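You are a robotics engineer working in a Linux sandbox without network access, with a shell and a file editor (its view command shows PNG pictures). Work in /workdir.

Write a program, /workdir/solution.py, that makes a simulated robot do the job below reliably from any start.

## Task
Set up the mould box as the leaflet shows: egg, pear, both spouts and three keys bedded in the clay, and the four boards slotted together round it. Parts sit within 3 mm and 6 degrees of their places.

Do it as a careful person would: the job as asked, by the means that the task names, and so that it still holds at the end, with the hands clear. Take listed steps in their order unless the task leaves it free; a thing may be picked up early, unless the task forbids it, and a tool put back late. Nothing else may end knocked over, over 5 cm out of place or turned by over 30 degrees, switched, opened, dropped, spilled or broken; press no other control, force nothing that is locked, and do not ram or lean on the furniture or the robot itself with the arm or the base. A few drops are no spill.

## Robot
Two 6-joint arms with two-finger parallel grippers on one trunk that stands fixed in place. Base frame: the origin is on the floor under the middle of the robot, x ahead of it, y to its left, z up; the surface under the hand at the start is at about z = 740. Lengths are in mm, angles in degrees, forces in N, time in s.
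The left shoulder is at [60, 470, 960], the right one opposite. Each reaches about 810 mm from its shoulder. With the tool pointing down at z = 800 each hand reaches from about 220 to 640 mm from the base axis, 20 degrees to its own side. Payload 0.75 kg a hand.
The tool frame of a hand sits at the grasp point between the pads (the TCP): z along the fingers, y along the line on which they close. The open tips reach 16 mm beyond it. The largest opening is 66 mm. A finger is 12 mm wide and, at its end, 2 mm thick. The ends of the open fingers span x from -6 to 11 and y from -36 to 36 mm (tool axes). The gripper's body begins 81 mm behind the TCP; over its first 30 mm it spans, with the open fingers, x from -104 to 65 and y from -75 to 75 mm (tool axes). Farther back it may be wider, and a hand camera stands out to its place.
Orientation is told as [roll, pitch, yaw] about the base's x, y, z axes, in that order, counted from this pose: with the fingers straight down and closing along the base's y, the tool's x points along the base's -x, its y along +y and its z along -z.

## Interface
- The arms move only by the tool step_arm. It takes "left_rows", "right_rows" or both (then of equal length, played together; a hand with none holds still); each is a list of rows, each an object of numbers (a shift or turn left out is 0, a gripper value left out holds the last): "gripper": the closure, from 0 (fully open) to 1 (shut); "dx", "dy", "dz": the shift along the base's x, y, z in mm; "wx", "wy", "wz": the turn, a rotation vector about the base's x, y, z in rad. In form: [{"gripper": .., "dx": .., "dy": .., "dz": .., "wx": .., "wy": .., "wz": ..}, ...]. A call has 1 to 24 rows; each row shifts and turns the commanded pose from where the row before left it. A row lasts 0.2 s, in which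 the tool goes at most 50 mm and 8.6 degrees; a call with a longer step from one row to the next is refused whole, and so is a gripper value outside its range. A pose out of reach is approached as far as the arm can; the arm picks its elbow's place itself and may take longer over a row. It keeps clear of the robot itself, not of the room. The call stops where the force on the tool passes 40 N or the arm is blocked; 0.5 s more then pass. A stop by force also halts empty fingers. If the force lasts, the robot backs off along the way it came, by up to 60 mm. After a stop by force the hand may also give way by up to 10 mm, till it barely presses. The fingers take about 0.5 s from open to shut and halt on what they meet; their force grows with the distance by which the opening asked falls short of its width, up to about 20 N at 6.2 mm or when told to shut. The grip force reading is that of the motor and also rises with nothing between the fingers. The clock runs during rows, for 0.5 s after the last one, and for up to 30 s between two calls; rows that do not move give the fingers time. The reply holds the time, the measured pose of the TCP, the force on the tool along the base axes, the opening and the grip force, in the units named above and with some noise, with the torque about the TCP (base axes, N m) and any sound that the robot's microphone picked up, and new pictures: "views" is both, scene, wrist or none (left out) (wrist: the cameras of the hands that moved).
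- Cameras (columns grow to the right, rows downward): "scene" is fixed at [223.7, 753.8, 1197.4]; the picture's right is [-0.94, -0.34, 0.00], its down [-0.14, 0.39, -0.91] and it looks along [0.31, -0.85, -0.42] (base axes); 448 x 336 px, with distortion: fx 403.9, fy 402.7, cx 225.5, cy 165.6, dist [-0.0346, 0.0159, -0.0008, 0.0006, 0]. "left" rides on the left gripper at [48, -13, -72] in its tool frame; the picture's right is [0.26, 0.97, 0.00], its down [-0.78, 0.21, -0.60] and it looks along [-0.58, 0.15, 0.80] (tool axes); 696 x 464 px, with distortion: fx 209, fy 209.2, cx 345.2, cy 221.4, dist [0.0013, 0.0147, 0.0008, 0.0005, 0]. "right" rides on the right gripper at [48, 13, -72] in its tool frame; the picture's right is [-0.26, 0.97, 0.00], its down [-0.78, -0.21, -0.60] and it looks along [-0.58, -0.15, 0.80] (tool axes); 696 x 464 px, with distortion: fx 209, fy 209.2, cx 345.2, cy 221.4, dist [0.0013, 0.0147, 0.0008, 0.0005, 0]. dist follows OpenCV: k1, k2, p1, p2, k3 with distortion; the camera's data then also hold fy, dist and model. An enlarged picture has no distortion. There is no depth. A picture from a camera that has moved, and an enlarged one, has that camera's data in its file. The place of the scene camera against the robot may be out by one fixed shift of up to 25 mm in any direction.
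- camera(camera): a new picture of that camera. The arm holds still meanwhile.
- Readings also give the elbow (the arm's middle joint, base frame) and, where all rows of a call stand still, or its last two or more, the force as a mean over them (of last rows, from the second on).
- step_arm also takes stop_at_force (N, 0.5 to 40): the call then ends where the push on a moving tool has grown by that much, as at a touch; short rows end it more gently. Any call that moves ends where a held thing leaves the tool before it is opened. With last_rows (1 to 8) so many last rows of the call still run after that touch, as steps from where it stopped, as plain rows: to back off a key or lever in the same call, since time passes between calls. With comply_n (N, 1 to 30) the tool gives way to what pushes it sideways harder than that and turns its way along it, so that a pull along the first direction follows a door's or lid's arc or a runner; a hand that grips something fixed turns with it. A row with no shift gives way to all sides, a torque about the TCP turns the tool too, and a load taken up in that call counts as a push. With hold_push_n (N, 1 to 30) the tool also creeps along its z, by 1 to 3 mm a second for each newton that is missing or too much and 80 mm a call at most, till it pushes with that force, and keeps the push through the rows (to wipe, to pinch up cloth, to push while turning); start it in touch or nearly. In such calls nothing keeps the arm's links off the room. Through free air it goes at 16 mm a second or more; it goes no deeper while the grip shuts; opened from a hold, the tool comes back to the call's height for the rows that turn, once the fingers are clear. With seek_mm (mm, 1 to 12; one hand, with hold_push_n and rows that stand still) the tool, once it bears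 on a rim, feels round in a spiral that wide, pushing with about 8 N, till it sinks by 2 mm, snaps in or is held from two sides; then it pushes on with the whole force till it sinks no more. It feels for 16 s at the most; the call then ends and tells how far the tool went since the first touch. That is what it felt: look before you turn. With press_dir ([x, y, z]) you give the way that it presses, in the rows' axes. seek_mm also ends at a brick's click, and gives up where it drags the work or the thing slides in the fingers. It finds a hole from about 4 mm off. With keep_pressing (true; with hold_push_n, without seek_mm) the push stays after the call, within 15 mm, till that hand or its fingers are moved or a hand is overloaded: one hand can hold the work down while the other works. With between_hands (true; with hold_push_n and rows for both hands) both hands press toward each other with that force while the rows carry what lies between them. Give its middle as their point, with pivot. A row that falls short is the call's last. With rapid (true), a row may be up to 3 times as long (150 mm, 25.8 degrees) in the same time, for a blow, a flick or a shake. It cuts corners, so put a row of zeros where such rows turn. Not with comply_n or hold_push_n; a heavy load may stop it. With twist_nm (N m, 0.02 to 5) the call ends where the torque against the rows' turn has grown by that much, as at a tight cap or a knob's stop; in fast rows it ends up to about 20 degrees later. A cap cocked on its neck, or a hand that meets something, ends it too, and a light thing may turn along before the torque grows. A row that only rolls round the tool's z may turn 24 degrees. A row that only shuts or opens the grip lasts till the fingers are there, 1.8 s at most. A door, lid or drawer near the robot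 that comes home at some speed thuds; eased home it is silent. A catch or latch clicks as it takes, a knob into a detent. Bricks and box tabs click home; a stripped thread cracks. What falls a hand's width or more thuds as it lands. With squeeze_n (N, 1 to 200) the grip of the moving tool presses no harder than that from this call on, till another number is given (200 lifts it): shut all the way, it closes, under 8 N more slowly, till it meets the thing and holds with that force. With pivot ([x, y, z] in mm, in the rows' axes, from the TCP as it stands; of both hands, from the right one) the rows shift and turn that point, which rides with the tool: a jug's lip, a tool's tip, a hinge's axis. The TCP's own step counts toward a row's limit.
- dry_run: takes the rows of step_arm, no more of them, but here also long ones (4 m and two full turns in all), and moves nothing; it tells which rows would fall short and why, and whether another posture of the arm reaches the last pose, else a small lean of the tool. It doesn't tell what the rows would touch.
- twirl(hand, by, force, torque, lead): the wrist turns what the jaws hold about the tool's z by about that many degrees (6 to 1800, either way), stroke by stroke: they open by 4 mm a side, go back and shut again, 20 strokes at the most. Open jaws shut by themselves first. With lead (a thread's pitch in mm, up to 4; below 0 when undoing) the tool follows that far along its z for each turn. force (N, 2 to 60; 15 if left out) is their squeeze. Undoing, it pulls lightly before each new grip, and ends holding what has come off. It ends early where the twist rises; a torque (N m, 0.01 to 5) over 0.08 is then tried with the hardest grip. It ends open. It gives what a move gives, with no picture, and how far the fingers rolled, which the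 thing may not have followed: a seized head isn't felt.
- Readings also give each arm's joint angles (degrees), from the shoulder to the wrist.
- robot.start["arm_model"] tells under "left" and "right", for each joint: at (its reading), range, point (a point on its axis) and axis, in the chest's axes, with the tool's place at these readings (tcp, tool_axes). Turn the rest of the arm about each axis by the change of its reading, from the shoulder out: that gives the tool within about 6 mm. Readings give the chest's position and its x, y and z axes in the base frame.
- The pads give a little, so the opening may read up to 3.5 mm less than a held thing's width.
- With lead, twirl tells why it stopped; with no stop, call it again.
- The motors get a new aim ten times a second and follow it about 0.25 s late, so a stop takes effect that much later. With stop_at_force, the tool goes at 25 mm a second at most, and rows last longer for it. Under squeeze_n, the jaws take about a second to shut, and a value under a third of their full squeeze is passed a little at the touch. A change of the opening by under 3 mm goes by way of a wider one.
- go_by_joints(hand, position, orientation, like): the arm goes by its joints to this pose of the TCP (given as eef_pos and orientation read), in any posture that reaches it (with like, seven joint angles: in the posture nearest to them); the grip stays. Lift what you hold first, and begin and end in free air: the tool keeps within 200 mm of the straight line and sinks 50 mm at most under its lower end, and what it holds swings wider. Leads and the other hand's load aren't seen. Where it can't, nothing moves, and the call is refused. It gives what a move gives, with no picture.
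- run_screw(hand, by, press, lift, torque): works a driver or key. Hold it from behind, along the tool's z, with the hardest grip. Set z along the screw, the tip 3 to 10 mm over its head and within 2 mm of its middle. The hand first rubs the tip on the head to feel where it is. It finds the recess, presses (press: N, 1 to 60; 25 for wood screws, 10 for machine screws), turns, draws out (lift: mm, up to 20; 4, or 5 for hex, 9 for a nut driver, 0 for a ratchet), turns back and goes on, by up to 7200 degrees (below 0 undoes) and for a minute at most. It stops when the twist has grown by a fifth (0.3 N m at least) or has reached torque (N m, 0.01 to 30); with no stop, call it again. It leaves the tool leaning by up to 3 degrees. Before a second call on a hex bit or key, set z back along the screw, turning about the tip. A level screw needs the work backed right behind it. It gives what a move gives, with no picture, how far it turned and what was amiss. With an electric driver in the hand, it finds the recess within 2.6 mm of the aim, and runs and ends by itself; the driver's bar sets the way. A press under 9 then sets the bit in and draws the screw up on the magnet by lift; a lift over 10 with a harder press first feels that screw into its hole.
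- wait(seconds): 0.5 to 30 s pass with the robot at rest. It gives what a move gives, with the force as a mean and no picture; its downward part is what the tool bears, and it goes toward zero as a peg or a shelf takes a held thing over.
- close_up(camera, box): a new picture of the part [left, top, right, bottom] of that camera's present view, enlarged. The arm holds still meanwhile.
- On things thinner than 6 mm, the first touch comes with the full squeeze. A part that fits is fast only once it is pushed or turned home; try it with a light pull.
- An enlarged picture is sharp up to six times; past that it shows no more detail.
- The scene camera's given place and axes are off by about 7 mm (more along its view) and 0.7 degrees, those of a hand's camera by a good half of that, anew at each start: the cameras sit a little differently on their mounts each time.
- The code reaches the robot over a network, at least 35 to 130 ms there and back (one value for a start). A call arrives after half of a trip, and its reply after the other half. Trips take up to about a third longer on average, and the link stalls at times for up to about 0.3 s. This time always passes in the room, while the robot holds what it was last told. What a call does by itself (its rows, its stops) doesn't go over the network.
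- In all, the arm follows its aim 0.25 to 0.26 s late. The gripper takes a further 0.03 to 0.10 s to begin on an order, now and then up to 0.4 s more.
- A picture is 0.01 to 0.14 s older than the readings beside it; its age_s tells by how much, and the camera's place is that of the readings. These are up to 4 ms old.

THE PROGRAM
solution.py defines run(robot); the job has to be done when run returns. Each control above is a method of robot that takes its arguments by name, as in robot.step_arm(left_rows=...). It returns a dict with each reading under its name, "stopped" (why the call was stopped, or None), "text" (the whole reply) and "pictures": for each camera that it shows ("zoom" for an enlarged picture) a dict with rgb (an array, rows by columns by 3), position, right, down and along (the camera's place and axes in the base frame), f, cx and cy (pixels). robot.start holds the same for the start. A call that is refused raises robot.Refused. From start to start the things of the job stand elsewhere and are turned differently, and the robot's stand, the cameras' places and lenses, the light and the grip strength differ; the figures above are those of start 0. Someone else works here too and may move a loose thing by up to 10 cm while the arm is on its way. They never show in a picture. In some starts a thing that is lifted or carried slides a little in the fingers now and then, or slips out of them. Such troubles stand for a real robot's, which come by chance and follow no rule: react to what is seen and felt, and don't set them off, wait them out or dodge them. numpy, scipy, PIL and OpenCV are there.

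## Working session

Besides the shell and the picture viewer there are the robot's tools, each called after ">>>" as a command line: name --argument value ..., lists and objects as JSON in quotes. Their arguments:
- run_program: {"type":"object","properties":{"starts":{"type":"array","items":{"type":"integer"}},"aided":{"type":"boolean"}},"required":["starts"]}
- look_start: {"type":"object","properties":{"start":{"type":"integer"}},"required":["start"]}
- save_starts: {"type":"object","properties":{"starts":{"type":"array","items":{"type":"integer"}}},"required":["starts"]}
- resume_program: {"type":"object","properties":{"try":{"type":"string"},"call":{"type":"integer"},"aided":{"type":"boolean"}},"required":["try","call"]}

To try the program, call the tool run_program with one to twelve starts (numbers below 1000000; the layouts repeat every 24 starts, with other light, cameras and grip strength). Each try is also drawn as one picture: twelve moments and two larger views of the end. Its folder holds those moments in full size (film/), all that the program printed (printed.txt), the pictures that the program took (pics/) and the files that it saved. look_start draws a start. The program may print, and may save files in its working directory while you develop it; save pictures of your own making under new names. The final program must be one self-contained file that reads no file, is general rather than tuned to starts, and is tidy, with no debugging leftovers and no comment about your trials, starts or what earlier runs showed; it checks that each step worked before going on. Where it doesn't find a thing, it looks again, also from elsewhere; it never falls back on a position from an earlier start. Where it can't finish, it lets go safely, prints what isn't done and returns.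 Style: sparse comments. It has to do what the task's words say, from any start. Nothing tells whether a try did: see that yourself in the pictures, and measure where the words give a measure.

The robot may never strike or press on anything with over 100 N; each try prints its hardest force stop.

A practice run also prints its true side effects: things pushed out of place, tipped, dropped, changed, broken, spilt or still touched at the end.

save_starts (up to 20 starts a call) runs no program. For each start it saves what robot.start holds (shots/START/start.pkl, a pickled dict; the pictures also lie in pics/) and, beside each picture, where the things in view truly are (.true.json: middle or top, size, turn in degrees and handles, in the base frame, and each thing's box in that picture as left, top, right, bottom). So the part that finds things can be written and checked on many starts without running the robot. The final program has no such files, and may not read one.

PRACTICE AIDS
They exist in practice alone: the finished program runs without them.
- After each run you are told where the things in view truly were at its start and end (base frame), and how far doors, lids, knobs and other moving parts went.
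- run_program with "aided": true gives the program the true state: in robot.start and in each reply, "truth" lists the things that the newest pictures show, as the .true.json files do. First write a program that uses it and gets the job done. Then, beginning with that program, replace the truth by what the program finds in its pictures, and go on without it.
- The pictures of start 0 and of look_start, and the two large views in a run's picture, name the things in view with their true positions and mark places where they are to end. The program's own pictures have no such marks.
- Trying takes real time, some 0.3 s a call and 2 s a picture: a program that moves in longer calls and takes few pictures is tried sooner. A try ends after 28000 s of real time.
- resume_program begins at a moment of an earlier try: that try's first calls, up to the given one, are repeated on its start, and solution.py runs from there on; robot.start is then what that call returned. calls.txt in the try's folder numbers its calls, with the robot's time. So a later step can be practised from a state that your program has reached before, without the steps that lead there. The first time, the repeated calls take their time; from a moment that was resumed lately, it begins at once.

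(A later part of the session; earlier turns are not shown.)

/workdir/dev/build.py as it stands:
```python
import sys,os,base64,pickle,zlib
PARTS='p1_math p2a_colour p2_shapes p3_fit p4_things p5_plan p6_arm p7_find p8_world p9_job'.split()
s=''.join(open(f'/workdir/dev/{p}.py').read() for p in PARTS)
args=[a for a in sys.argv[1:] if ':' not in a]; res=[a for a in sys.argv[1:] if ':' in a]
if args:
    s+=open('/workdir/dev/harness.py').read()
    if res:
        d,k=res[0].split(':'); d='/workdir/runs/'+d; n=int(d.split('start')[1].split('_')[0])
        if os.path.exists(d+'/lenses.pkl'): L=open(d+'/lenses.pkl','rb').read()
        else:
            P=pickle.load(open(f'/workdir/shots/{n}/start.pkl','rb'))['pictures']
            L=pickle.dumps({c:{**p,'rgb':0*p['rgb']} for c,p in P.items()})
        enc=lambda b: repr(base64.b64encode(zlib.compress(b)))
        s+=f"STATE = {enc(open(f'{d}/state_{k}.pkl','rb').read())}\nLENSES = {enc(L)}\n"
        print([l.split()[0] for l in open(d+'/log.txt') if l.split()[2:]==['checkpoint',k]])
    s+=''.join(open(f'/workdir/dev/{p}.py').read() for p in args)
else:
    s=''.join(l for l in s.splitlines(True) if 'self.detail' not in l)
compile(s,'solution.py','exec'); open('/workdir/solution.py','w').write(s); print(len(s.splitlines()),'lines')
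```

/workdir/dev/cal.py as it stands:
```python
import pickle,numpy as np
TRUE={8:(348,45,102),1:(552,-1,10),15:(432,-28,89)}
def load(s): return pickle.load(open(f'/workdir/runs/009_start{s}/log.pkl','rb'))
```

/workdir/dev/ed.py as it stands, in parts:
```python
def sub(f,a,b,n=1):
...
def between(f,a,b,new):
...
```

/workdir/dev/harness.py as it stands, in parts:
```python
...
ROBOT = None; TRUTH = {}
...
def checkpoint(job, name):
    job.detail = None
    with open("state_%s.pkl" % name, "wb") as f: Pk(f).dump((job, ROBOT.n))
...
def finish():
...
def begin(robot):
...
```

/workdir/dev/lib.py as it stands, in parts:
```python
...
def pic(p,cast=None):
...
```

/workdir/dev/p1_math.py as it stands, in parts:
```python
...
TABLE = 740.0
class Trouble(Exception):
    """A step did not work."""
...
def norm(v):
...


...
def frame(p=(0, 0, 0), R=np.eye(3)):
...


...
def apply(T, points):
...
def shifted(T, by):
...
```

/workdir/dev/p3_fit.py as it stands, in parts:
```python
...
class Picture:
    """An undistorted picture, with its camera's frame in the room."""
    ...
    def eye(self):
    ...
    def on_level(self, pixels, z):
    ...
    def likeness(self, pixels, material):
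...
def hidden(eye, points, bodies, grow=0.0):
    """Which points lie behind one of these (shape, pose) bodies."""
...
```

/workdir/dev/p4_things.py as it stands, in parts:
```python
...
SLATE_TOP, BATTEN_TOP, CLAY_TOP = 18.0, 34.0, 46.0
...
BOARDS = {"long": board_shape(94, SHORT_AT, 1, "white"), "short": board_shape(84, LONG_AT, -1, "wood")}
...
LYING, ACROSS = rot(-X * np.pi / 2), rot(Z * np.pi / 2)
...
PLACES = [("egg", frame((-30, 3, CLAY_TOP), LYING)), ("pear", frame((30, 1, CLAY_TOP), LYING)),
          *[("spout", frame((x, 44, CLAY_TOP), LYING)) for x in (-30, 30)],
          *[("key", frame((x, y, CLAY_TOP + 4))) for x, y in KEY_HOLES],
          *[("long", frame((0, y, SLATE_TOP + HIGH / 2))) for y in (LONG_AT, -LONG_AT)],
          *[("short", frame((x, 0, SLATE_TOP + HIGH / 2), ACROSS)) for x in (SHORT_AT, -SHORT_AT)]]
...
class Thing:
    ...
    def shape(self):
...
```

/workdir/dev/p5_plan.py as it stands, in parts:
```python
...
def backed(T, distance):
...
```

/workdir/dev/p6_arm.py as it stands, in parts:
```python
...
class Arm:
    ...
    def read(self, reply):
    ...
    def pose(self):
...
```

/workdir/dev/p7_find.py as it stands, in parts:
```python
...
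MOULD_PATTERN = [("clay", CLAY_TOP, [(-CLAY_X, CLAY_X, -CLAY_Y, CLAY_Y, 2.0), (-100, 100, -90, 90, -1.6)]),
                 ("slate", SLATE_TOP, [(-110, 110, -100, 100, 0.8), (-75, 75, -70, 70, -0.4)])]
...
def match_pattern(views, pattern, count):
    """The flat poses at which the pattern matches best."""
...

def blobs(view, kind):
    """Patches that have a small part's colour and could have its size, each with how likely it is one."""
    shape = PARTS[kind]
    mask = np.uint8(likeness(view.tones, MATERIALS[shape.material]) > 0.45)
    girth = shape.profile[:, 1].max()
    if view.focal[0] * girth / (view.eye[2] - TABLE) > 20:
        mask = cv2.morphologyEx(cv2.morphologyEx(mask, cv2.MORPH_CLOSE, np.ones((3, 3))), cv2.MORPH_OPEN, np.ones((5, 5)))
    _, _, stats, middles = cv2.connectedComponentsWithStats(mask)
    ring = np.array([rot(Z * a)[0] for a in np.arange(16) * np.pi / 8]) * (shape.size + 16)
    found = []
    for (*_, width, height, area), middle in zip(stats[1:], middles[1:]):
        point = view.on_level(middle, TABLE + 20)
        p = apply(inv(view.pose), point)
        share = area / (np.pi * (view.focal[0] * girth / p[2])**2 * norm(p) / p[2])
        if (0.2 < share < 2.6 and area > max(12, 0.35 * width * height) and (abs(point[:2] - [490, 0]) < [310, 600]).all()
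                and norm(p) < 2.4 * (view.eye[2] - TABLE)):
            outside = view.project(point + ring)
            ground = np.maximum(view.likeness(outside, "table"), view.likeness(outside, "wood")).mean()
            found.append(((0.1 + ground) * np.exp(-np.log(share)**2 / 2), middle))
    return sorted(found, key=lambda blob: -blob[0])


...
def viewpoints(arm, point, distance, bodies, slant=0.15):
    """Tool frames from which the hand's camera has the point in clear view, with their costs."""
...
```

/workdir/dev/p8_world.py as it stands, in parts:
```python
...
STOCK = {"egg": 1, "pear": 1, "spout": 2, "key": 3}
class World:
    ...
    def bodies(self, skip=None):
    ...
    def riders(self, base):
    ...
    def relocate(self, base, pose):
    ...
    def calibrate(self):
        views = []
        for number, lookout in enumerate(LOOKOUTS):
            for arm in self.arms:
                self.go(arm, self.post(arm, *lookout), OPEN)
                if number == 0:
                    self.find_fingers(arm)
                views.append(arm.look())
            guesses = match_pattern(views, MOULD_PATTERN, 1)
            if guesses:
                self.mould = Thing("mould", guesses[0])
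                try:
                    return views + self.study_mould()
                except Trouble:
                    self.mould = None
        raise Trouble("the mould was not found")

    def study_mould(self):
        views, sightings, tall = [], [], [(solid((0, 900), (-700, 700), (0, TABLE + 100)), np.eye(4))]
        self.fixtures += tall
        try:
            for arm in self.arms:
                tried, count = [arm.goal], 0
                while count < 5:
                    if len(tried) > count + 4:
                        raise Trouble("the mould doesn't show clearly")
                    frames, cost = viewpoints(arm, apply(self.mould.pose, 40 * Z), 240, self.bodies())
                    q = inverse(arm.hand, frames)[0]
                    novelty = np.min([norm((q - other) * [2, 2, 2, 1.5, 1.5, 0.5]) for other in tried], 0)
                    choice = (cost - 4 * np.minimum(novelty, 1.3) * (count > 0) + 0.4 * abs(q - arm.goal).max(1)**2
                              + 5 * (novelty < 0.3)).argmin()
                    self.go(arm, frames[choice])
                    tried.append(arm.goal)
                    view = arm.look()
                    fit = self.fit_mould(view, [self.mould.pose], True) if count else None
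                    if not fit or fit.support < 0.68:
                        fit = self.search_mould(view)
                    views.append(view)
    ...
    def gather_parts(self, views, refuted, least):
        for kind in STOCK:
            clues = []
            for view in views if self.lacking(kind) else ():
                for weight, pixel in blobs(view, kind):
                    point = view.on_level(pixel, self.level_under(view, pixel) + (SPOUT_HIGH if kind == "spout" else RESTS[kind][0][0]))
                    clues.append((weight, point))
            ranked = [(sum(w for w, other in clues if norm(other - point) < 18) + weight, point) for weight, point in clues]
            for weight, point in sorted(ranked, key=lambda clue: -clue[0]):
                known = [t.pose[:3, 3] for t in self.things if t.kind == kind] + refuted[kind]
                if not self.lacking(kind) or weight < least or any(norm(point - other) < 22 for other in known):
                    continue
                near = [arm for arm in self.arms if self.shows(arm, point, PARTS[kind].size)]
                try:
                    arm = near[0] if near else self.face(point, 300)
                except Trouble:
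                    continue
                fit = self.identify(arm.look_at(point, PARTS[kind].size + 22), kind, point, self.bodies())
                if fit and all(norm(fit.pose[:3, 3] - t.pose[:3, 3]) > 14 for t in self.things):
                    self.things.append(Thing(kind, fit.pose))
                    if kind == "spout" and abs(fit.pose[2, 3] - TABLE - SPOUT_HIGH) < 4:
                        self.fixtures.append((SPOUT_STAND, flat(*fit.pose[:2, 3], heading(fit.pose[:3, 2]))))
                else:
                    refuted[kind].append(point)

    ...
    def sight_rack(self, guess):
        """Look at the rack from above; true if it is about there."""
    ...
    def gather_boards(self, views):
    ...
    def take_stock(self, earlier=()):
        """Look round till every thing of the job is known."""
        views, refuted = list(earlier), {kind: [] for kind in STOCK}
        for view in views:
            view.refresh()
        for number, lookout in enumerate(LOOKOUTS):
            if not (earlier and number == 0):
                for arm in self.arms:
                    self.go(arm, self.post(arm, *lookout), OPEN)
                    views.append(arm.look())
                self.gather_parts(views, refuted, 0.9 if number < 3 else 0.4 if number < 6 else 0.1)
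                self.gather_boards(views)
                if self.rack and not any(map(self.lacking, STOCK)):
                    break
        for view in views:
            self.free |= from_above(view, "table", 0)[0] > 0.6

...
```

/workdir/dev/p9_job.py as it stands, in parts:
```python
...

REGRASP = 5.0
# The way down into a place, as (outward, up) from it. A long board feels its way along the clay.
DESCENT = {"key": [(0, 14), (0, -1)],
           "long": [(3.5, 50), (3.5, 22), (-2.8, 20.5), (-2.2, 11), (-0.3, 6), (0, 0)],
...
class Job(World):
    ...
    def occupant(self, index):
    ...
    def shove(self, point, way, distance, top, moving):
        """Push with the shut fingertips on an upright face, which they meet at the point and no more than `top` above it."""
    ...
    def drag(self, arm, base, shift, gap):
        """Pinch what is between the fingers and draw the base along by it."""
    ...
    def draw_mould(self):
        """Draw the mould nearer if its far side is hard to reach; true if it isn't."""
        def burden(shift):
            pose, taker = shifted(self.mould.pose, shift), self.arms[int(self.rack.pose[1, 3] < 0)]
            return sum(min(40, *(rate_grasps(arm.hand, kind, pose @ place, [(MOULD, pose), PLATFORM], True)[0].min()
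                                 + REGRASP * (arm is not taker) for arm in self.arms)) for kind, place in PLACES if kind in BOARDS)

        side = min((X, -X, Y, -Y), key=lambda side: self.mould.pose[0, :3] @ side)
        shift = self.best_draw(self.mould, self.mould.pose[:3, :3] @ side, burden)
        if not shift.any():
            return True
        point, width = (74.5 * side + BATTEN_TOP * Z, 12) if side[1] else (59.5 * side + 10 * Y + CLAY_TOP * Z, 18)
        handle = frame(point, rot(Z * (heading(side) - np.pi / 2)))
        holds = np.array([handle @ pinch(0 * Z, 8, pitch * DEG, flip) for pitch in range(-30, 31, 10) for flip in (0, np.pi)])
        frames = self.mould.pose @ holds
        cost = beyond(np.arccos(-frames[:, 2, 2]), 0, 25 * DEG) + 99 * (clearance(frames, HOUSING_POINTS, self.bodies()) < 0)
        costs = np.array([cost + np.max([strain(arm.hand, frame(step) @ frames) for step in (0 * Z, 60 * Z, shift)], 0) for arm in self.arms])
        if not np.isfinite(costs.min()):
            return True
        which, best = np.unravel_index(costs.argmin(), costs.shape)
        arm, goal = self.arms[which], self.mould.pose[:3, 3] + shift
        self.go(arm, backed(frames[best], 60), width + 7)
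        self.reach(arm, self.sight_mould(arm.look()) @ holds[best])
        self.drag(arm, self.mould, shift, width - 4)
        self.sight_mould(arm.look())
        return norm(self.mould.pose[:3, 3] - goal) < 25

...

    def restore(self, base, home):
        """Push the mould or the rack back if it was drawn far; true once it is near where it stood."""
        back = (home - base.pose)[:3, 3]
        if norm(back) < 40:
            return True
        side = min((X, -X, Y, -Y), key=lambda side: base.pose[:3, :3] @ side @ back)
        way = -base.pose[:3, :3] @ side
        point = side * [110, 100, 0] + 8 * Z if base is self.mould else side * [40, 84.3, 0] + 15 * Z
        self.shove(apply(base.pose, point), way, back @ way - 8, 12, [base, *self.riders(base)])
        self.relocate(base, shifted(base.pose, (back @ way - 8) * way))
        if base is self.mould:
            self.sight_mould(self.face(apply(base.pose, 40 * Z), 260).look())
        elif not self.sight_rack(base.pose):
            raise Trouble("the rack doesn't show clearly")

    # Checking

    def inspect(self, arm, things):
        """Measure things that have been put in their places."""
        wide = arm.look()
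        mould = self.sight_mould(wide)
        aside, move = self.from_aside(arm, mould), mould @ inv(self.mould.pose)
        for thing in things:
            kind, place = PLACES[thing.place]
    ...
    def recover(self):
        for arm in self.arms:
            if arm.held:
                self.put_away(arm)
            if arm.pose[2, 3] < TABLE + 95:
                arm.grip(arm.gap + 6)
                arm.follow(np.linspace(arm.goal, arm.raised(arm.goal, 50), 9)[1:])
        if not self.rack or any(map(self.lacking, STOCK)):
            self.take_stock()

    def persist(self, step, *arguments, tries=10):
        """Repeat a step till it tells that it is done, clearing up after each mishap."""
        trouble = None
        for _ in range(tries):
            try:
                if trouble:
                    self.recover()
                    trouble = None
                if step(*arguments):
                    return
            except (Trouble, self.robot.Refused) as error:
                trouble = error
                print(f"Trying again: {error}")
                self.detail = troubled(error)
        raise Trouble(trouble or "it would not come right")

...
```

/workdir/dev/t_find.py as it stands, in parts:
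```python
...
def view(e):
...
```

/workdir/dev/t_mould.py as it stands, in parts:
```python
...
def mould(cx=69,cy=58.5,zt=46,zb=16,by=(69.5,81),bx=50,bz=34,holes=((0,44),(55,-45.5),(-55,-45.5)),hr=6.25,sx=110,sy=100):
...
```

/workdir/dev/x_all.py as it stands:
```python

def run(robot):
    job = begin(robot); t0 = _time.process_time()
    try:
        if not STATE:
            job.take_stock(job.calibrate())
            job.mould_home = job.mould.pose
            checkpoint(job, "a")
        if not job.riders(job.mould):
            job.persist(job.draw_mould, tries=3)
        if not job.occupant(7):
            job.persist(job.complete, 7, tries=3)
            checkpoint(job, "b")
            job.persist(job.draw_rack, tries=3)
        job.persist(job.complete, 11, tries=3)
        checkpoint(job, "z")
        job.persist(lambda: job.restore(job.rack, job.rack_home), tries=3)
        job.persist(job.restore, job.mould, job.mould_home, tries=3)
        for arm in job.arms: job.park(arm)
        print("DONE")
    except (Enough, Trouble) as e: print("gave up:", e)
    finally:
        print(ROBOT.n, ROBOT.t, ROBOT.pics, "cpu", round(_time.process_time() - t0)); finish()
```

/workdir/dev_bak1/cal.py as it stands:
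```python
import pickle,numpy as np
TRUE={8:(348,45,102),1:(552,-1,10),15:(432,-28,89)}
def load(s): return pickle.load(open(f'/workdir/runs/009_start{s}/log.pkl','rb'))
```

```bash
cd /workdir; python3 grid.py 3 0.9 runs/024_start25/pics/004_left.png runs/024_start25/pics/009_right.png runs/024_start26/pics/010_right.png runs/024_start26/o155_egg.jpg runs/024_start37/o055_mould.jpg runs/024_start37/o067_mould.jpg; cat dev/p2a_colour.py; cat dev/p3_fit.py
```

```text
# ------------------------------------------------------------------ colours

# For warmth, greenness and brightness: from, to, and how softly the range ends.
COLOURS = {
    "clay": ((0.36, 0.85, 0.1), (-0.3, -0.02, 0.05), (30, 999, 12)),
    "wood": ((0.27, 0.72, 0.08), (0.02, 0.28, 0.05), (35, 999, 12)),
    "slate": ((-0.09, 0.09, 0.06), (-0.12, 0.07, 0.06), (45, 999, 15)),
    "white": ((-0.13, 0.17, 0.06), (-0.08, 0.15, 0.06), (85, 999, 20)),
    "red": ((0.6, 9, 0.15), (-9, -0.42, 0.08), (35, 999, 12)),
    "yellow": ((0.88, 9, 0.12), (0.32, 9, 0.08), (45, 999, 15)),
    "green": ((-0.18, 0.2, 0.1), (0.54, 9, 0.07), (22, 999, 10)),
    "table": ((-0.08, 0.1, 0.06), (0.22, 0.43, 0.05), (35, 999, 12)),
    "black": ((-0.2, 0.25, 0.1), (-0.2, 0.14, 0.08), (0, 85, 25)),
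}
MATERIALS = list(COLOURS)


def tones(rgb):
    """Warmth and greenness, which shade and exposure hardly change, and brightness."""
    r, g, b = np.moveaxis(np.log(np.maximum(rgb, 0) + 8) + 0.2 * (rgb / 255)**4, -1, 0)
    return np.stack([r - b, 2 * g - r - b, rgb.max(-1)], -1)


def colour_cast(rgb):
    """A camera's cast, from the green table top in its picture."""
    found = tones(cv2.blur(np.float32(rgb), (5, 5))[::3, ::3].reshape(-1, 3))
    table = found[(found[:, 1] > 0.22) & (found[:, 1] < 0.5) & (abs(found[:, 0]) < 0.3) & (found[:, 2] > 70)]
    if len(table) < 300:
        return np.zeros(3)
    return np.array([np.median(table[:, 0]), 0.7 * (np.percentile(table[:, 1], 70) - 0.36), 0])


def likeness(found, material):
    low, high, soft = np.float32(COLOURS[material]).T
    return (1 + ((np.maximum(np.maximum(low - found, found - high), 0) / soft)**2).sum(-1))**-1.5


# ---------------------------------------------------------- picture fitting

class Picture:
    """An undistorted picture, with its camera's frame in the room."""

    def __init__(self, data, pose, cast):
        rgb = np.ascontiguousarray(data["rgb"], np.uint8)
        self.focal = np.array([data["f"], data.get("fy", data["f"])], float)
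        self.centre = np.array([data["cx"], data["cy"]], float)
        if data.get("dist") is not None:
            K = np.array([[self.focal[0], 0, self.centre[0]], [0, self.focal[1], self.centre[1]], [0, 0, 1]])
            maps = cv2.initUndistortRectifyMap(K, np.array(data["dist"], float), None, K, rgb.shape[1::-1], cv2.CV_32FC1)
            rgb = cv2.remap(rgb, *maps, cv2.INTER_CUBIC, borderMode=cv2.BORDER_REPLICATE)
        self.rgb, self.pose, self.size = rgb.astype(np.float32), pose, np.array(rgb.shape[1::-1])
        self.cast, self.blurred, self.blockers = cast, {}, []

    @property
    def eye(self):
        return self.pose[:3, 3]

    def project(self, points):
        p = apply(inv(self.pose), points)
        return p[..., :2] / np.maximum(p[..., 2:], 1e-3) * self.focal + self.centre

    def rays(self, pixels):
        xy = (np.asarray(pixels, float) - self.centre) / self.focal
        return unit(np.concatenate([xy, np.ones_like(xy[..., :1])], -1)) @ self.pose[:3, :3].T

    def on_level(self, pixels, z):
        rays = self.rays(pixels)
        return self.eye + rays * ((z - self.eye[2]) / np.minimum(rays[..., 2], -1e-3))[..., None]

    def inside(self, pixels, margin=2):
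        return ((pixels >= margin) & (pixels < self.size - margin)).all(-1)

    def colours(self, pixels, blur=0.7):
        blur = round(blur * 2) / 2 if blur > 1 else 0.7
        if blur not in self.blurred:
            self.blurred[blur] = cv2.GaussianBlur(self.rgb, (0, 0), blur)
        pixels = np.clip(pixels, -1e4, 1e4).astype(np.float32)
        grid = pixels if pixels.ndim == 3 else pixels[:, None]
        found = cv2.remap(self.blurred[blur], grid, None, cv2.INTER_LINEAR, borderMode=cv2.BORDER_REPLICATE)
        return found.reshape(pixels.shape[:-1] + (3,))

    def likeness(self, pixels, material):
        return likeness(tones(self.colours(pixels)) - self.cast, material)

    def tones(self):
        return tones(cv2.GaussianBlur(self.rgb, (0, 0), 1.0)) - self.cast


def hidden(eye, points, bodies, grow=0.0):
    """Which points lie behind one of these (shape, pose) bodies."""
    covered = np.zeros(len(points), bool)
    for shape, pose in bodies:
        back = inv(pose)
        start, rays = apply(back, eye), (points - eye) @ back[:3, :3].T
        for planes in shape.pieces:
            gap = -(planes[:, :3] @ start + planes[:, 3] - grow)
            rate = rays @ planes[:, :3].T
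            t = gap / np.where(abs(rate) < 1e-9, 1e-9, rate)
            enter, leave = np.where(rate < 0, t, 0).max(1), np.where(rate >= 0, t, 1).min(1)
            covered |= enter < leave
    return covered


class Edges:
    """A body's visible outline points, each with the picture's best edges across it."""

    SPAN, KEEP = 16, 4

    def __init__(self, picture, shape, pose, reach, blockers):
        points, normals, material, kind, length = shape.outline(apply(inv(pose), picture.eye))
        points, normals = apply(pose, points), normals @ pose[:3, :3].T
        pixels = picture.project(points)
        keep = picture.inside(pixels, 4) & (apply(inv(picture.pose), points)[:, 2] > 15)
        keep &= ~hidden(picture.eye, points, [(shape, pose)], -0.35)
        keep &= ~hidden(picture.eye, points - 1.2 * unit(points - picture.eye), [*blockers, *picture.blockers], 0.4)
        self.points, self.normals, self.length = points[keep], normals[keep], length[keep]
        self.material, self.kind, self.count = material[keep], kind[keep], int(keep.sum())
        if self.count >= 6:
            self.search(picture, reach)

    def search(self, picture, reach):
        self.pixel = 0.5 / norm(picture.project(self.points + 0.5 * self.normals) - picture.project(self.points))
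        self.step = np.maximum(self.pixel * 0.8, reach / (self.SPAN - 4))
        offsets = np.arange(-self.SPAN, self.SPAN + 1) * self.step[:, None]
        line = self.points[:, None] + offsets[..., None] * self.normals[:, None]
        side = np.cross(self.normals, unit(self.points - picture.eye))[:, None] * self.step[:, None, None]
        blur = 0.45 * float(np.median(self.step / self.pixel))
        colours = sum(picture.colours(picture.project(line + k * side), blur) for k in (-1, 0, 1)) / 3
        match, found = np.zeros(colours.shape[:2]), tones(colours) - picture.cast
        level = colours[:, 1:-1].mean(-1)
        rise = np.hypot(norm(colours[:, 2:] - colours[:, :-2]) / (level + 50),
                        0.6 * norm(found[:, 2:, :2] - found[:, :-2, :2]) * level / (level + 20))
        for index in np.unique(self.material):
            match[self.material == index] = likeness(found[self.material == index], MATERIALS[index])
        before, here, after = rise[:, 1:-3], rise[:, 2:-2], rise[:, 3:-1]
        inner, outer = match[:, :-6], match[:, 6:]
        darker = colours[:, :-6].sum(-1) < colours[:, 6:].sum(-1)
        kind = self.kind[:, None]
        border = inner / (inner + 0.1) * (1 - 0.85 * outer / np.maximum(inner, outer))
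        fitting = np.where(kind == BORDER, border,
                           np.where(kind == CREASE, 0.6 * np.sqrt(inner * outer), outer * np.where(darker, 1, 0.3)))
        score = here**2 / (here**2 + 0.06**2) * fitting * ((here > before) & (here >= after))
        score *= picture.inside(picture.project(line[:, 3:-3]))
        where = offsets[:, 3:-3] + self.step[:, None] * np.clip(
            0.5 * (before - after) / np.minimum(before - 2 * here + after, -1e-6), -0.5, 0.5)
        best = np.argsort(-score, 1)[:, :self.KEEP]
        self.score, self.offset = np.take_along_axis(score, best, 1), np.take_along_axis(where, best, 1)


class Fit:
    """A body's pose fitted to the edges in pictures.

    The guess is taken as right within sigma (three shifts, three turns) in the frame `about`."""

    def __init__(self, pictures, shape, guess, sigma, reach, blockers=(), about=None):
        about = guess if about is None else about
        sigma = np.array(sigma, float)
        self.pose, self.support, self.seen, self.shift = guess, 0.0, 0.0, np.zeros(6)
        self.covariance, self.stress = np.diag(sigma**2), guess[:3, :3] @ shape.stress
        first = True
        for reach in [reach * 0.4**k for k in range(5) if reach * 0.4**k > 2] + [1.5]:
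            found = [e for e in (Edges(p, shape, self.pose, reach, blockers) for p in pictures) if e.count >= 6]
            if not found:
                self.support = self.seen = 0.0
                return
            self.solve(found, about @ nudge(self.shift), sigma, reach, first)
            self.pose, first = about @ nudge(self.shift) @ inv(about) @ guess, False

    def solve(self, found, about, sigma, reach, first):
        points, normals, length, pixel, score, offset = (np.concatenate([getattr(e, name) for e in found])
                                                         for name in ("points", "normals", "length", "pixel", "score", "offset"))
        normals = normals @ about[:3, :3]
        J = np.c_[normals, np.cross(apply(inv(about), points), normals)]
        floor = np.hypot(0.7 * pixel, 0.2)
        weight = np.minimum(length / np.maximum(6 * pixel, 3), 1)
        steps = np.zeros((1, 6))
        if first and reach > 4:
            steps = np.r_[steps, np.random.default_rng(0).normal(size=(23, 6)) * sigma]
            steps /= np.maximum(1, abs(steps @ J.T).mean(1) / (0.4 * reach))[:, None]
        for width in np.r_[np.geomspace(0.35, 0.07, 8), 0.07, 0.07] * reach:
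            width = np.maximum(width, floor)
            miss = offset - (steps @ J.T)[..., None]
            near = score * np.exp(-0.5 * (miss / width[:, None])**2)
            total = near.sum(-1)
            trust = weight / width**2 / (total + 0.05)
            H = np.einsum("sn,ni,nj->sij", trust * total, J, J, optimize=True) + np.diag(sigma**-2)
            pull = (trust * (near * miss).sum(-1)) @ J - (steps + self.shift) / sigma**2
            steps = steps + np.linalg.solve(H, pull[..., None])[..., 0]
        merit = np.log(total + 0.1) @ weight - 0.5 * (((steps + self.shift) / sigma)**2).sum(1)
        best = merit.argmax()
        self.shift, self.covariance = self.shift + steps[best], np.linalg.inv(H[best])
        good = ((abs(miss[best]) < 2 * floor[:, None]) * score).max(1)
        self.seen = length.sum()
        self.support = np.average(np.minimum(good / 0.3, 1), weights=length * (1 + (normals @ (self.stress @ about[:3, :3]))**2))
        self.detail = (points, good, np.take_along_axis(miss[best], near[best].argmax(1)[:, None], 1)[:, 0], found)
```

View /workdir/v/a.png

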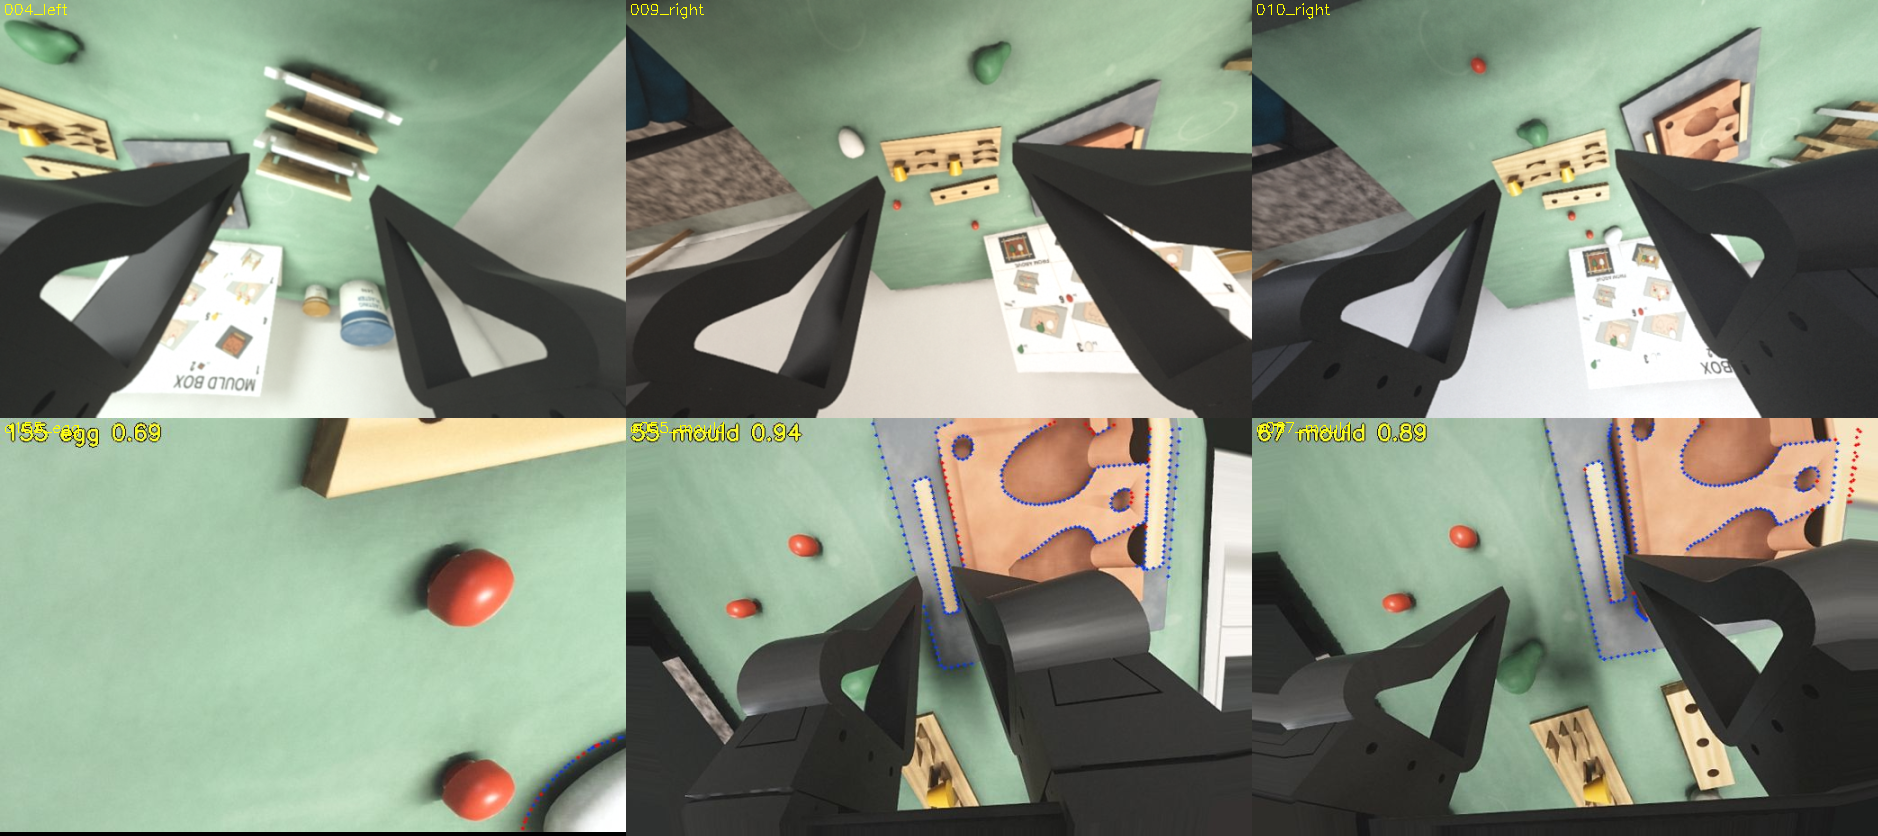

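```bash
cd /workdir/dev; cat ed.py lib.py t_find.py; cat > e1.py <<'EOF'
from ed import *
sub('p7_find.py','''    girth = shape.profile[:, 1].max()
    if view.focal[0] * girth / (view.eye[2] - TABLE) > 20:
        mask = cv2.morphologyEx(cv2.morphologyEx(mask, cv2.MORPH_CLOSE, np.ones((3, 3))), cv2.MORPH_OPEN, np.ones((5, 5)))
''','''    girth = shape.profile[:, 1].max()
    radius = view.focal[0] * girth / (view.eye[2] - TABLE)
    if radius > 20:
        mask = cv2.morphologyEx(cv2.morphologyEx(mask, cv2.MORPH_CLOSE, np.ones((3, 3))), cv2.MORPH_OPEN, np.ones((5, 5)))
    if kind == "egg":
        mask = bumps(view, mask, radius)
''')
sub('p7_find.py','''def blobs(view, kind):''','''def bumps(view, mask, radius):
    """The mask with its large patches, such as the leaflet, cut down to what juts out over the table."""
    _, labels, stats, _ = cv2.connectedComponentsWithStats(mask)
    core = cv2.distanceTransform(np.uint8(likeness(view.tones, "table") < 0.5), cv2.DIST_L2, 5) > 1.6 * radius
    bulk = cv2.distanceTransform(np.uint8(~core), cv2.DIST_L2, 5) < 1.7 * radius
    return mask * ~(bulk & (stats[labels, cv2.CC_STAT_AREA] > 6 * radius**2))


def blobs(view, kind):''')
sub('p8_world.py','''                    clues.append((weight, point))
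''','''                    if not hidden(view.eye, point[None], [t.body for t in self.things if t.kind in BOARDS], 8)[0]:
                        clues.append((weight, point))
''')
sub('p8_world.py','''                self.gather_parts(views, refuted, 0.9 if number < 3 else 0.4 if number < 6 else 0.1)
                self.gather_boards(views)
''','''                self.gather_boards(views)
                self.gather_parts(views, refuted, 0.9 if number < 3 else 0.4 if number < 6 else 0.1)
''')
sub('p8_world.py','''            guesses = match_pattern(views, MOULD_PATTERN, 1)
            if guesses:''','''            scene = Picture(self.robot.camera(camera="scene")["pictures"]["scene"], self.scene, self.scene_cast)
            scene.blockers = self.arms[0].limbs + self.arms[1].limbs
            guesses = match_pattern(views + [scene], MOULD_PATTERN, 1)
            if guesses:''')
sub('p8_world.py','''                    if len(tried) > count + 4:
                        raise Trouble("the mould doesn't show clearly")
                    frames, cost = viewpoints(arm, apply(self.mould.pose, 40 * Z), 240, self.bodies())
''','''                    frames, cost = viewpoints(arm, apply(self.mould.pose, 40 * Z), 240, self.bodies())
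                    if len(tried) > count + 4 or not len(frames):
                        raise Trouble("the mould doesn't show clearly")
''')
between('p9_job.py','''        point, width = (74.5''','''        holds = np.array(''','''        handle = frame((59.5 * side[0], 10, CLAY_TOP), ACROSS)
''')
sub('p9_job.py','backed(frames[best], 60), width + 7)','backed(frames[best], 60), 32)')
sub('p9_job.py','self.drag(arm, self.mould, shift, width - 4)','self.drag(arm, self.mould, shift, 12)')
between('p9_job.py','''    def restore(self, base, home):''','''    # Checking''','''    def restore_rack(self):
        """Push the rack back if it was drawn far; true once it is near where it stood."""
        rack, back = self.rack, (self.rack_home - self.rack.pose)[:3, 3]
        if norm(back) < 40:
            return True
        side = -Y * np.sign(rack.pose[:3, 1] @ back)
        way = -rack.pose[:3, :3] @ side
        self.shove(apply(rack.pose, 84.3 * side + 15 * Z), way, back @ way - 8, 12, [rack])
        self.relocate(rack, shifted(rack.pose, (back @ way - 8) * way))
        if not self.sight_rack(rack.pose):
            raise Trouble("the rack doesn't show clearly")

''')
s=open('p9_job.py').read()
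s+='''
    def attempt(self, step):
        """A step that only eases the work or tidies up, so the job goes on without it."""
        try:
            self.persist(step, tries=3)
        except Trouble as error:
            print(f"Left as it is: {error}")
            self.persist(lambda: self.recover() or True, tries=2)

    def work(self):
        if not self.mould:
            self.take_stock(self.calibrate())
            self.detail = checkpoint(self, "a")
        if not self.riders(self.mould):
            self.attempt(self.draw_mould)
        if not self.occupant(BEDDED):
            self.persist(self.complete, BEDDED, tries=3)
            self.detail = checkpoint(self, "b")
            self.attempt(self.draw_rack)
        self.persist(self.complete, len(PLACES), tries=3)
        self.detail = checkpoint(self, "z")
        self.attempt(self.restore_rack)

    def stand_down(self):
        """Put down what is still held, and take the hands away."""
        for step in (self.recover, self.recover, *[functools.partial(self.park, arm) for arm in self.arms]):
            with contextlib.suppress(Trouble, self.robot.Refused):
                step()


def run(robot):
    job = Job(robot)
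    try:
        job.work()
    except (Trouble, robot.Refused) as error:
        print(f"Giving up: {error}")
    job.stand_down()
    missing = [kind for index, (kind, _) in enumerate(PLACES) if not (job.occupant(index) and job.occupant(index).seated)]
    print(f"Not in place: {', '.join(missing)}" if missing else "The mould box is set up.")
'''
s=s.replace('REGRASP = 5.0\n','REGRASP = 5.0\nBEDDED = sum(STOCK.values())\n')
s=s.replace('''        if not self.rack or any(map(self.lacking, STOCK)):
            self.take_stock()

''','''
    def regroup(self):
        self.recover()
        if not self.rack or any(map(self.lacking, STOCK)):
            self.take_stock()
        return True

''')
s=s.replace('''                    self.recover()
                    trouble = None''','''                    self.regroup()
                    trouble = None''').replace("self.persist(lambda: self.recover() or True, tries=2)","self.persist(self.regroup, tries=2)")
open('p9_job.py','w').write(s)
open('x_all.py','w').write('''

def run(robot):
    job = begin(robot); t0 = _time.process_time()
    try:
        try: job.work()
        except (Trouble, robot.Refused) as e: print("gave up:", e)
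        job.stand_down()
        missing = [kind for index, (kind, _) in enumerate(PLACES) if not (job.occupant(index) and job.occupant(index).seated)]
        print("MISSING" if missing else "DONE", missing)
    except Enough as e: print("enough:", e)
    finally:
        print(ROBOT.n, ROBOT.t, ROBOT.pics, "cpu", round(_time.process_time() - t0)); finish()
''')
EOF
python3 e1.py; cd ..; python3 dev/build.py x_all; cat dev/p1_math.py | sed -n 1,140p
```

```text
def sub(f,a,b,n=1):
    s=open(f).read(); assert s.count(a)>=1,(f,a); assert n==0 or s.count(a)==n,(f,a,s.count(a)); open(f,'w').write(s.replace(a,b))
def between(f,a,b,new):
    s=open(f).read(); i=s.index(a); j=s.index(b,i+1) if b else len(s); open(f,'w').write(s[:i]+new+s[j:])
import sys,pickle,os,time; sys.path+=['/workdir','/workdir/dev']
for _p in ('p1_math','p2a_colour','p2_shapes','p3_fit','p4_things','p5_plan','p6_arm','p7_find'):
    exec(compile(open(f'/workdir/dev/{_p}.py').read(),_p,'exec'))
from grid import grid
from cal import *
np.set_printoptions(precision=2,suppress=True,linewidth=170)
def camT(p): return frame(p['position'],np.c_[p['right'],p['down'],p['along']])
def pic(p,cast=None):
    T=camT(p); u,_,v=np.linalg.svd(T[:3,:3]); T[:3,:3]=u@v
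    return Picture(p,T,colour_cast(p['rgb']) if cast is None else cast)
def draw(P,fits,im=None,s=1):
    im=P.rgb[...,::-1].clip(0,255).astype('u1').copy() if im is None else im
    if s!=1: im=cv2.resize(im,None,fx=s,fy=s,interpolation=cv2.INTER_CUBIC)
    for f in fits:
        if not hasattr(f,'detail'): continue
        pts,good=f.detail[:2]
        for uv,g in zip(P.project(pts),good):
            cv2.circle(im,(int(((uv[0]+.5)*s-.5)*4),int(((uv[1]+.5)*s-.5)*4)),5,(255,60,0) if g>.2 else (0,0,255),-1,cv2.LINE_AA,2)
    return im
def rectify(P,T,z,ext,s):
    a,b=np.meshgrid(np.arange(ext[0],ext[1],1/s),np.arange(ext[3],ext[2],-1/s))
    uv=P.project(apply(T,np.stack([a,b,0*a+z],-1))).astype('f4')
    return cv2.remap(P.rgb,uv,None,cv2.INTER_CUBIC),P.inside(uv)
import glob
def survey():
    out=[]
    for d in sorted(glob.glob('/workdir/runs/014_start*')):
        s=int(d.split('start')[1]); L=pickle.load(open(d+'/log.pkl','rb')); out+=[(s,)+e for e in L[1:]]
    return out
def kept(*dirs):
    for d in dirs:
        for what,kind,n,vs,pose,mould,things in pickle.load(open(f'/workdir/runs/{d}/kept.pkl','rb')):
            views=[]
            for png,focal,centre,P,cast,gap,tool,arms in vs:
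                v=Picture(dict(rgb=cv2.imdecode(png,1),f=focal[0],fy=focal[1],cx=centre[0],cy=centre[1]),P,cast)
                v.tool=tool; v.gap=gap
                v.blockers=[(fingers(gap),tool)] if gap is not None else [(s,T) for T,g in arms for s in (fingers(g),HOUSING_SHAPE)]
                views.append(v)
            yield d,what,kind,n,views,pose,mould,things
from t_plan import *
S=[e for e in survey() if e[1]=='wide']
def view(e):
    P=pic(e[5]); P.blockers=[(fingers(66),e[4])]; return P
if __name__=='__main__':
  for s in sorted({e[0] for e in S}):
    W=things(s); M=next(t for t in W if t.kind=='mould').pose; R=[t for t in W if t.kind=='rack']
    V={h:[view(e) for e in S if e[0]==s and e[2]==h] for h in HANDS}
    d=lambda A,B:'(%3.0f %4.0f)'%(norm(A[:2,3]-B[:2,3]),wrap(heading(A[:3,0])-heading(B[:3,0]))/DEG)
    t0=time.time()
    print(s,'M',*[d(g,M) for g in match_pattern([V['left'][0],V['right'][0]],MOULD_PATTERN,2)],end=' ')
    if R:
        for vs in (V['left'],V['left'][1:2],V['left'][2:3],V['left'][3:]): print('R',*[d(g,R[0].pose) for g in match_pattern(vs,RACK_PATTERN,2)],end=' ')
    print('%.1f'%(time.time()-t0))
    for k in PARTS:
        pts=[[v.on_level(b,760) for b in blobs(v,k)] for v in V['right']+V['left']]; T=[t.pose[:2,3] for t in W if t.kind==k]
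        print('   ',k,[sum(any(norm(p[:2]-t)<45 for p in ps) for ps in pts) for t in T],'false',[p[:2].round().astype(int).tolist() for ps in pts for p in ps if all(norm(p[:2]-t)>=45 for t in T)][:12])
2110 lines
import contextlib
import functools
import itertools

import cv2
import numpy as np
from scipy.optimize import least_squares
from scipy.spatial import ConvexHull
from scipy.spatial.transform import Rotation

DEG = np.pi / 180
X, Y, Z = np.eye(3)
HANDS = ("left", "right")
TABLE = 740.0


class Trouble(Exception):
    """A step did not work."""


# ---------------------------------------------------------------- geometry

def norm(v):
    return np.linalg.norm(v, axis=-1)


def unit(v):
    v = np.asarray(v, float)
    return v / np.maximum(norm(v), 1e-12)[..., None]


def rot(vector):
    return cv2.Rodrigues(np.asarray(vector, float))[0]


def rotvec(R):
    return Rotation.from_matrix(R[:3, :3]).as_rotvec()


def frame(p=(0, 0, 0), R=np.eye(3)):
    T = np.eye(4)
    T[:3, :3], T[:3, 3] = R, p
    return T


def flat(x, y, yaw, z=TABLE):
    return frame((x, y, z), rot(Z * yaw))


def inv(T):
    return frame(-T[:3, :3].T @ T[:3, 3], T[:3, :3].T)


def apply(T, points):
    return np.asarray(points, float) @ T[:3, :3].T + T[:3, 3]


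def nudge(six):
    return frame(six[:3], rot(six[3:]))


def as_six(T):
    return np.r_[T[:3, 3], rotvec(T)]


def shifted(T, by):
    return frame(T[:3, 3] + by, T[:3, :3])


def heading(v):
    return np.arctan2(v[1], v[0])


def angle(a, b):
    return np.arccos(np.clip(unit(a) @ unit(b), -1, 1))


def wrap(a, period=2 * np.pi):
    return (a + period / 2) % period - period / 2


def turn_onto(a, b):
    return rot(unit(np.cross(a, b)) * angle(a, b))


def blend(A, B, t):
    turn = rotvec(B[:3, :3] @ A[:3, :3].T)
    return frame(A[:3, 3] + t * (B[:3, 3] - A[:3, 3]), rot(turn * t) @ A[:3, :3])


def hand_axes(yaw, lean=0.0, toward=0.0):
    """Tool axes: fingers down at this yaw, then tipped by lean toward a heading."""
    tip = rot(lean * np.array([np.sin(toward), -np.cos(toward), 0]))
    return tip @ rot(Z * yaw) @ np.diag([-1.0, 1, -1])


# -------------------------------------------------------------- kinematics

SHOULDER = {"left": np.array([60.0, 470, 960]), "right": np.array([60.0, -470, 960])}
UPPER_ARM = np.array([60.0, 0, 300])
FOREARM, HAND = 300.0, 199.5
JOINT_LOW = np.array([-170, -100, 5, -170, -100, -170]) * DEG
JOINT_HIGH = np.array([170, 68.5, 170, 170, 122, 170]) * DEG


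def forward(hand, q):
    """The tool's frame, and each joint's axis and a point on it."""
    R, axes, points, p = np.eye(3), [], [], SHOULDER[hand]
    links = (0 * Z, UPPER_ARM, FOREARM * Z, 0 * Z, 0 * Z, HAND * Z)
    for value, axis, link in zip(q, (Z, Y, Y, Z, Y, Z), links):
        axes.append(R @ axis)
        points.append(p)
        R = R @ rot(axis * value)
        p = p + R @ link
    return frame(p, R), np.array(axes), np.array(points)


def inverse(hand, T):
    """Joints (elbow up) for one frame or a stack, and the wrist's distance from the shoulder."""
    R = T[..., :3, :3]
    w = T[..., :3, 3] - HAND * R[..., 2] - SHOULDER[hand]
    span, upper, crank = norm(w), norm(UPPER_ARM), np.arctan2(UPPER_ARM[0], UPPER_ARM[2])
    q0 = np.arctan2(w[..., 1], w[..., 0])
    q1 = np.arctan2(norm(w[..., :2]), w[..., 2]) - crank - np.arccos(
        np.clip((upper**2 + span**2 - FOREARM**2) / (2 * upper * span), -1, 1))
    q2 = crank + np.arccos(np.clip((span**2 - upper**2 - FOREARM**2) / (2 * upper * FOREARM), -1, 1))
    c0, s0, c, s = np.cos(q0), np.sin(q0), np.cos(q1 + q2), np.sin(q1 + q2)
    fore = np.stack([np.stack(row, -1) for row in ((c0 * c, s0 * c, -s), (-s0, c0, 0 * s), (c0 * s, s0 * s, c))], -2)
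    M = fore @ R
    return np.stack([q0, q1, q2, np.arctan2(M[..., 1, 2], M[..., 0, 2]), np.arccos(np.clip(M[..., 2, 2], -1, 1)),
                     np.arctan2(M[..., 2, 1], -M[..., 2, 0])], -1), span


def jacobian(hand, q, point):
    _, axes, points = forward(hand, q)
    return np.vstack([np.cross(axes, point - points).T, axes.T])
```

```bash
cd /workdir; cat > dev/t_blob.py <<'EOF'
from lib import *
import json,sys
d=sys.argv[1]; kind=sys.argv[2]
for f in sorted(glob.glob(f'/workdir/runs/{d}/pics/*t.json'))[:int(sys.argv[3])]:
    j=json.load(open(f)); j['rgb']=cv2.imread(f[:-4]+'png')[...,::-1]
    if 'cx' not in j: print(j.keys()); break
    P=pic(j); print(f[-14:],P.eye,[(round(float(w),2),P.on_level(p,759)[:2].round().tolist()) for w,p in blobs(P,kind)][:5])
EOF
cd dev; python3 t_blob.py 024_start26 egg 24
```

```text
/000_left.json [ 347.5  118.7 1032.4] [(0.86, [776.0, 396.0]), (0.66, [604.0, 186.0]), (0.41, [553.0, 271.0]), (0.35, [787.0, 104.0])]
000_right.json [ 328.7 -168.3 1065.5] [(0.86, [680.0, -181.0]), (0.83, [495.0, 216.0]), (0.27, [794.0, -90.0]), (0.21, [617.0, -512.0])]
/007_left.json [ 291.   219.1 1102.3] [(0.82, [534.0, 228.0]), (0.72, [642.0, 399.0]), (0.63, [780.0, 370.0])]
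010_right.json [ 292.9 -216.5 1099.7] [(0.92, [500.0, 225.0]), (0.87, [678.0, -184.0])]
/014_left.json [ 425.4   61.1 1003.4] [(0.96, [761.0, 302.0]), (0.95, [580.0, 383.0]), (0.87, [718.0, 379.0]), (0.83, [683.0, -167.0]), (0.8, [615.0, 315.0])]
/017_left.json [ 413.4  -12.2 1006.9] [(0.91, [758.0, 301.0]), (0.32, [694.0, -167.0])]
/019_left.json [ 374.    12.6 1001. ] [(0.49, [596.0, 177.0]), (0.42, [764.0, -152.0]), (0.35, [346.0, 564.0])]
/021_left.json [ 415.5   56.8 1001.8] [(0.58, [596.0, 185.0]), (0.57, [736.0, 387.0]), (0.46, [355.0, 174.0])]
/024_left.json [280.8 -32.3 934.3] []
030_right.json [ 433.9  -77.8 1001.7] [(0.85, [678.0, -168.0]), (0.5, [739.0, -275.0]), (0.48, [721.0, -97.0]), (0.29, [480.0, 193.0])]
032_right.json [361.   -7.4 987.4] [(0.56, [593.0, 186.0]), (0.52, [742.0, -104.0])]
035_right.json [ 425.    13.2 1007.4] []
037_right.json [445.6 -70.  998.4] [(0.83, [681.0, -161.0])]
040_right.json [336.4 -26.1 971.8] []
/044_left.json [ 446.   207.4 1083.8] [(0.96, [718.0, 359.0]), (0.92, [524.0, 241.0]), (0.79, [612.0, 191.0]), (0.77, [694.0, -161.0])]
047_right.json [ 446.2 -222.8 1085.4] [(0.54, [732.0, -289.0]), (0.5, [682.0, -191.0]), (0.39, [570.0, 146.0])]
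/071_left.json [ 512.4  246.1 1090.9] [(0.97, [691.0, 340.0]), (0.92, [606.0, 198.0]), (0.92, [516.0, 247.0]), (0.83, [587.0, 387.0])]
/074_left.json [ 449.6  278.2 1046.8] [(0.84, [739.0, 349.0]), (0.78, [606.0, 377.0]), (0.69, [623.0, 163.0])]
076_right.json [ 448.3 -294.1 1043.6] [(0.87, [674.0, -191.0])]
/079_left.json [ 270.6  416.6 1080.1] [(0.86, [760.0, 326.0]), (0.8, [744.0, 277.0]), (0.58, [621.0, 382.0]), (0.03, [719.0, -114.0])]
081_right.json [ 264.9 -424.  1083.8] []
/093_left.json [ 334.2   36.7 1088.6] [(0.47, [640.0, 215.0]), (0.1, [772.0, 423.0])]
097_right.json [ 340.7  -53.2 1089.1] [(0.96, [586.0, 365.0]), (0.86, [697.0, -191.0]), (0.61, [683.0, 323.0]), (0.42, [581.0, 158.0]), (0.41, [764.0, -308.0])]
/104_left.json [ 256.7  129.9 1079.2] [(0.74, [652.0, 415.0]), (0.71, [796.0, 393.0]), (0.64, [522.0, 231.0]), (0.48, [366.0, 74.0]), (0.38, [601.0, 184.0])]
```

```bash
cd /workdir/dev; python3 - <<'EOF'
from ed import *
sub('p7_find.py','(abs(point[:2] - [490, 0]) < [310, 600]).all()','(abs(point[:2] - [465, 0]) < [285, 600]).all()')
EOF
cd ..; python3 dev/build.py x_all
```

```text
2110 lines
```

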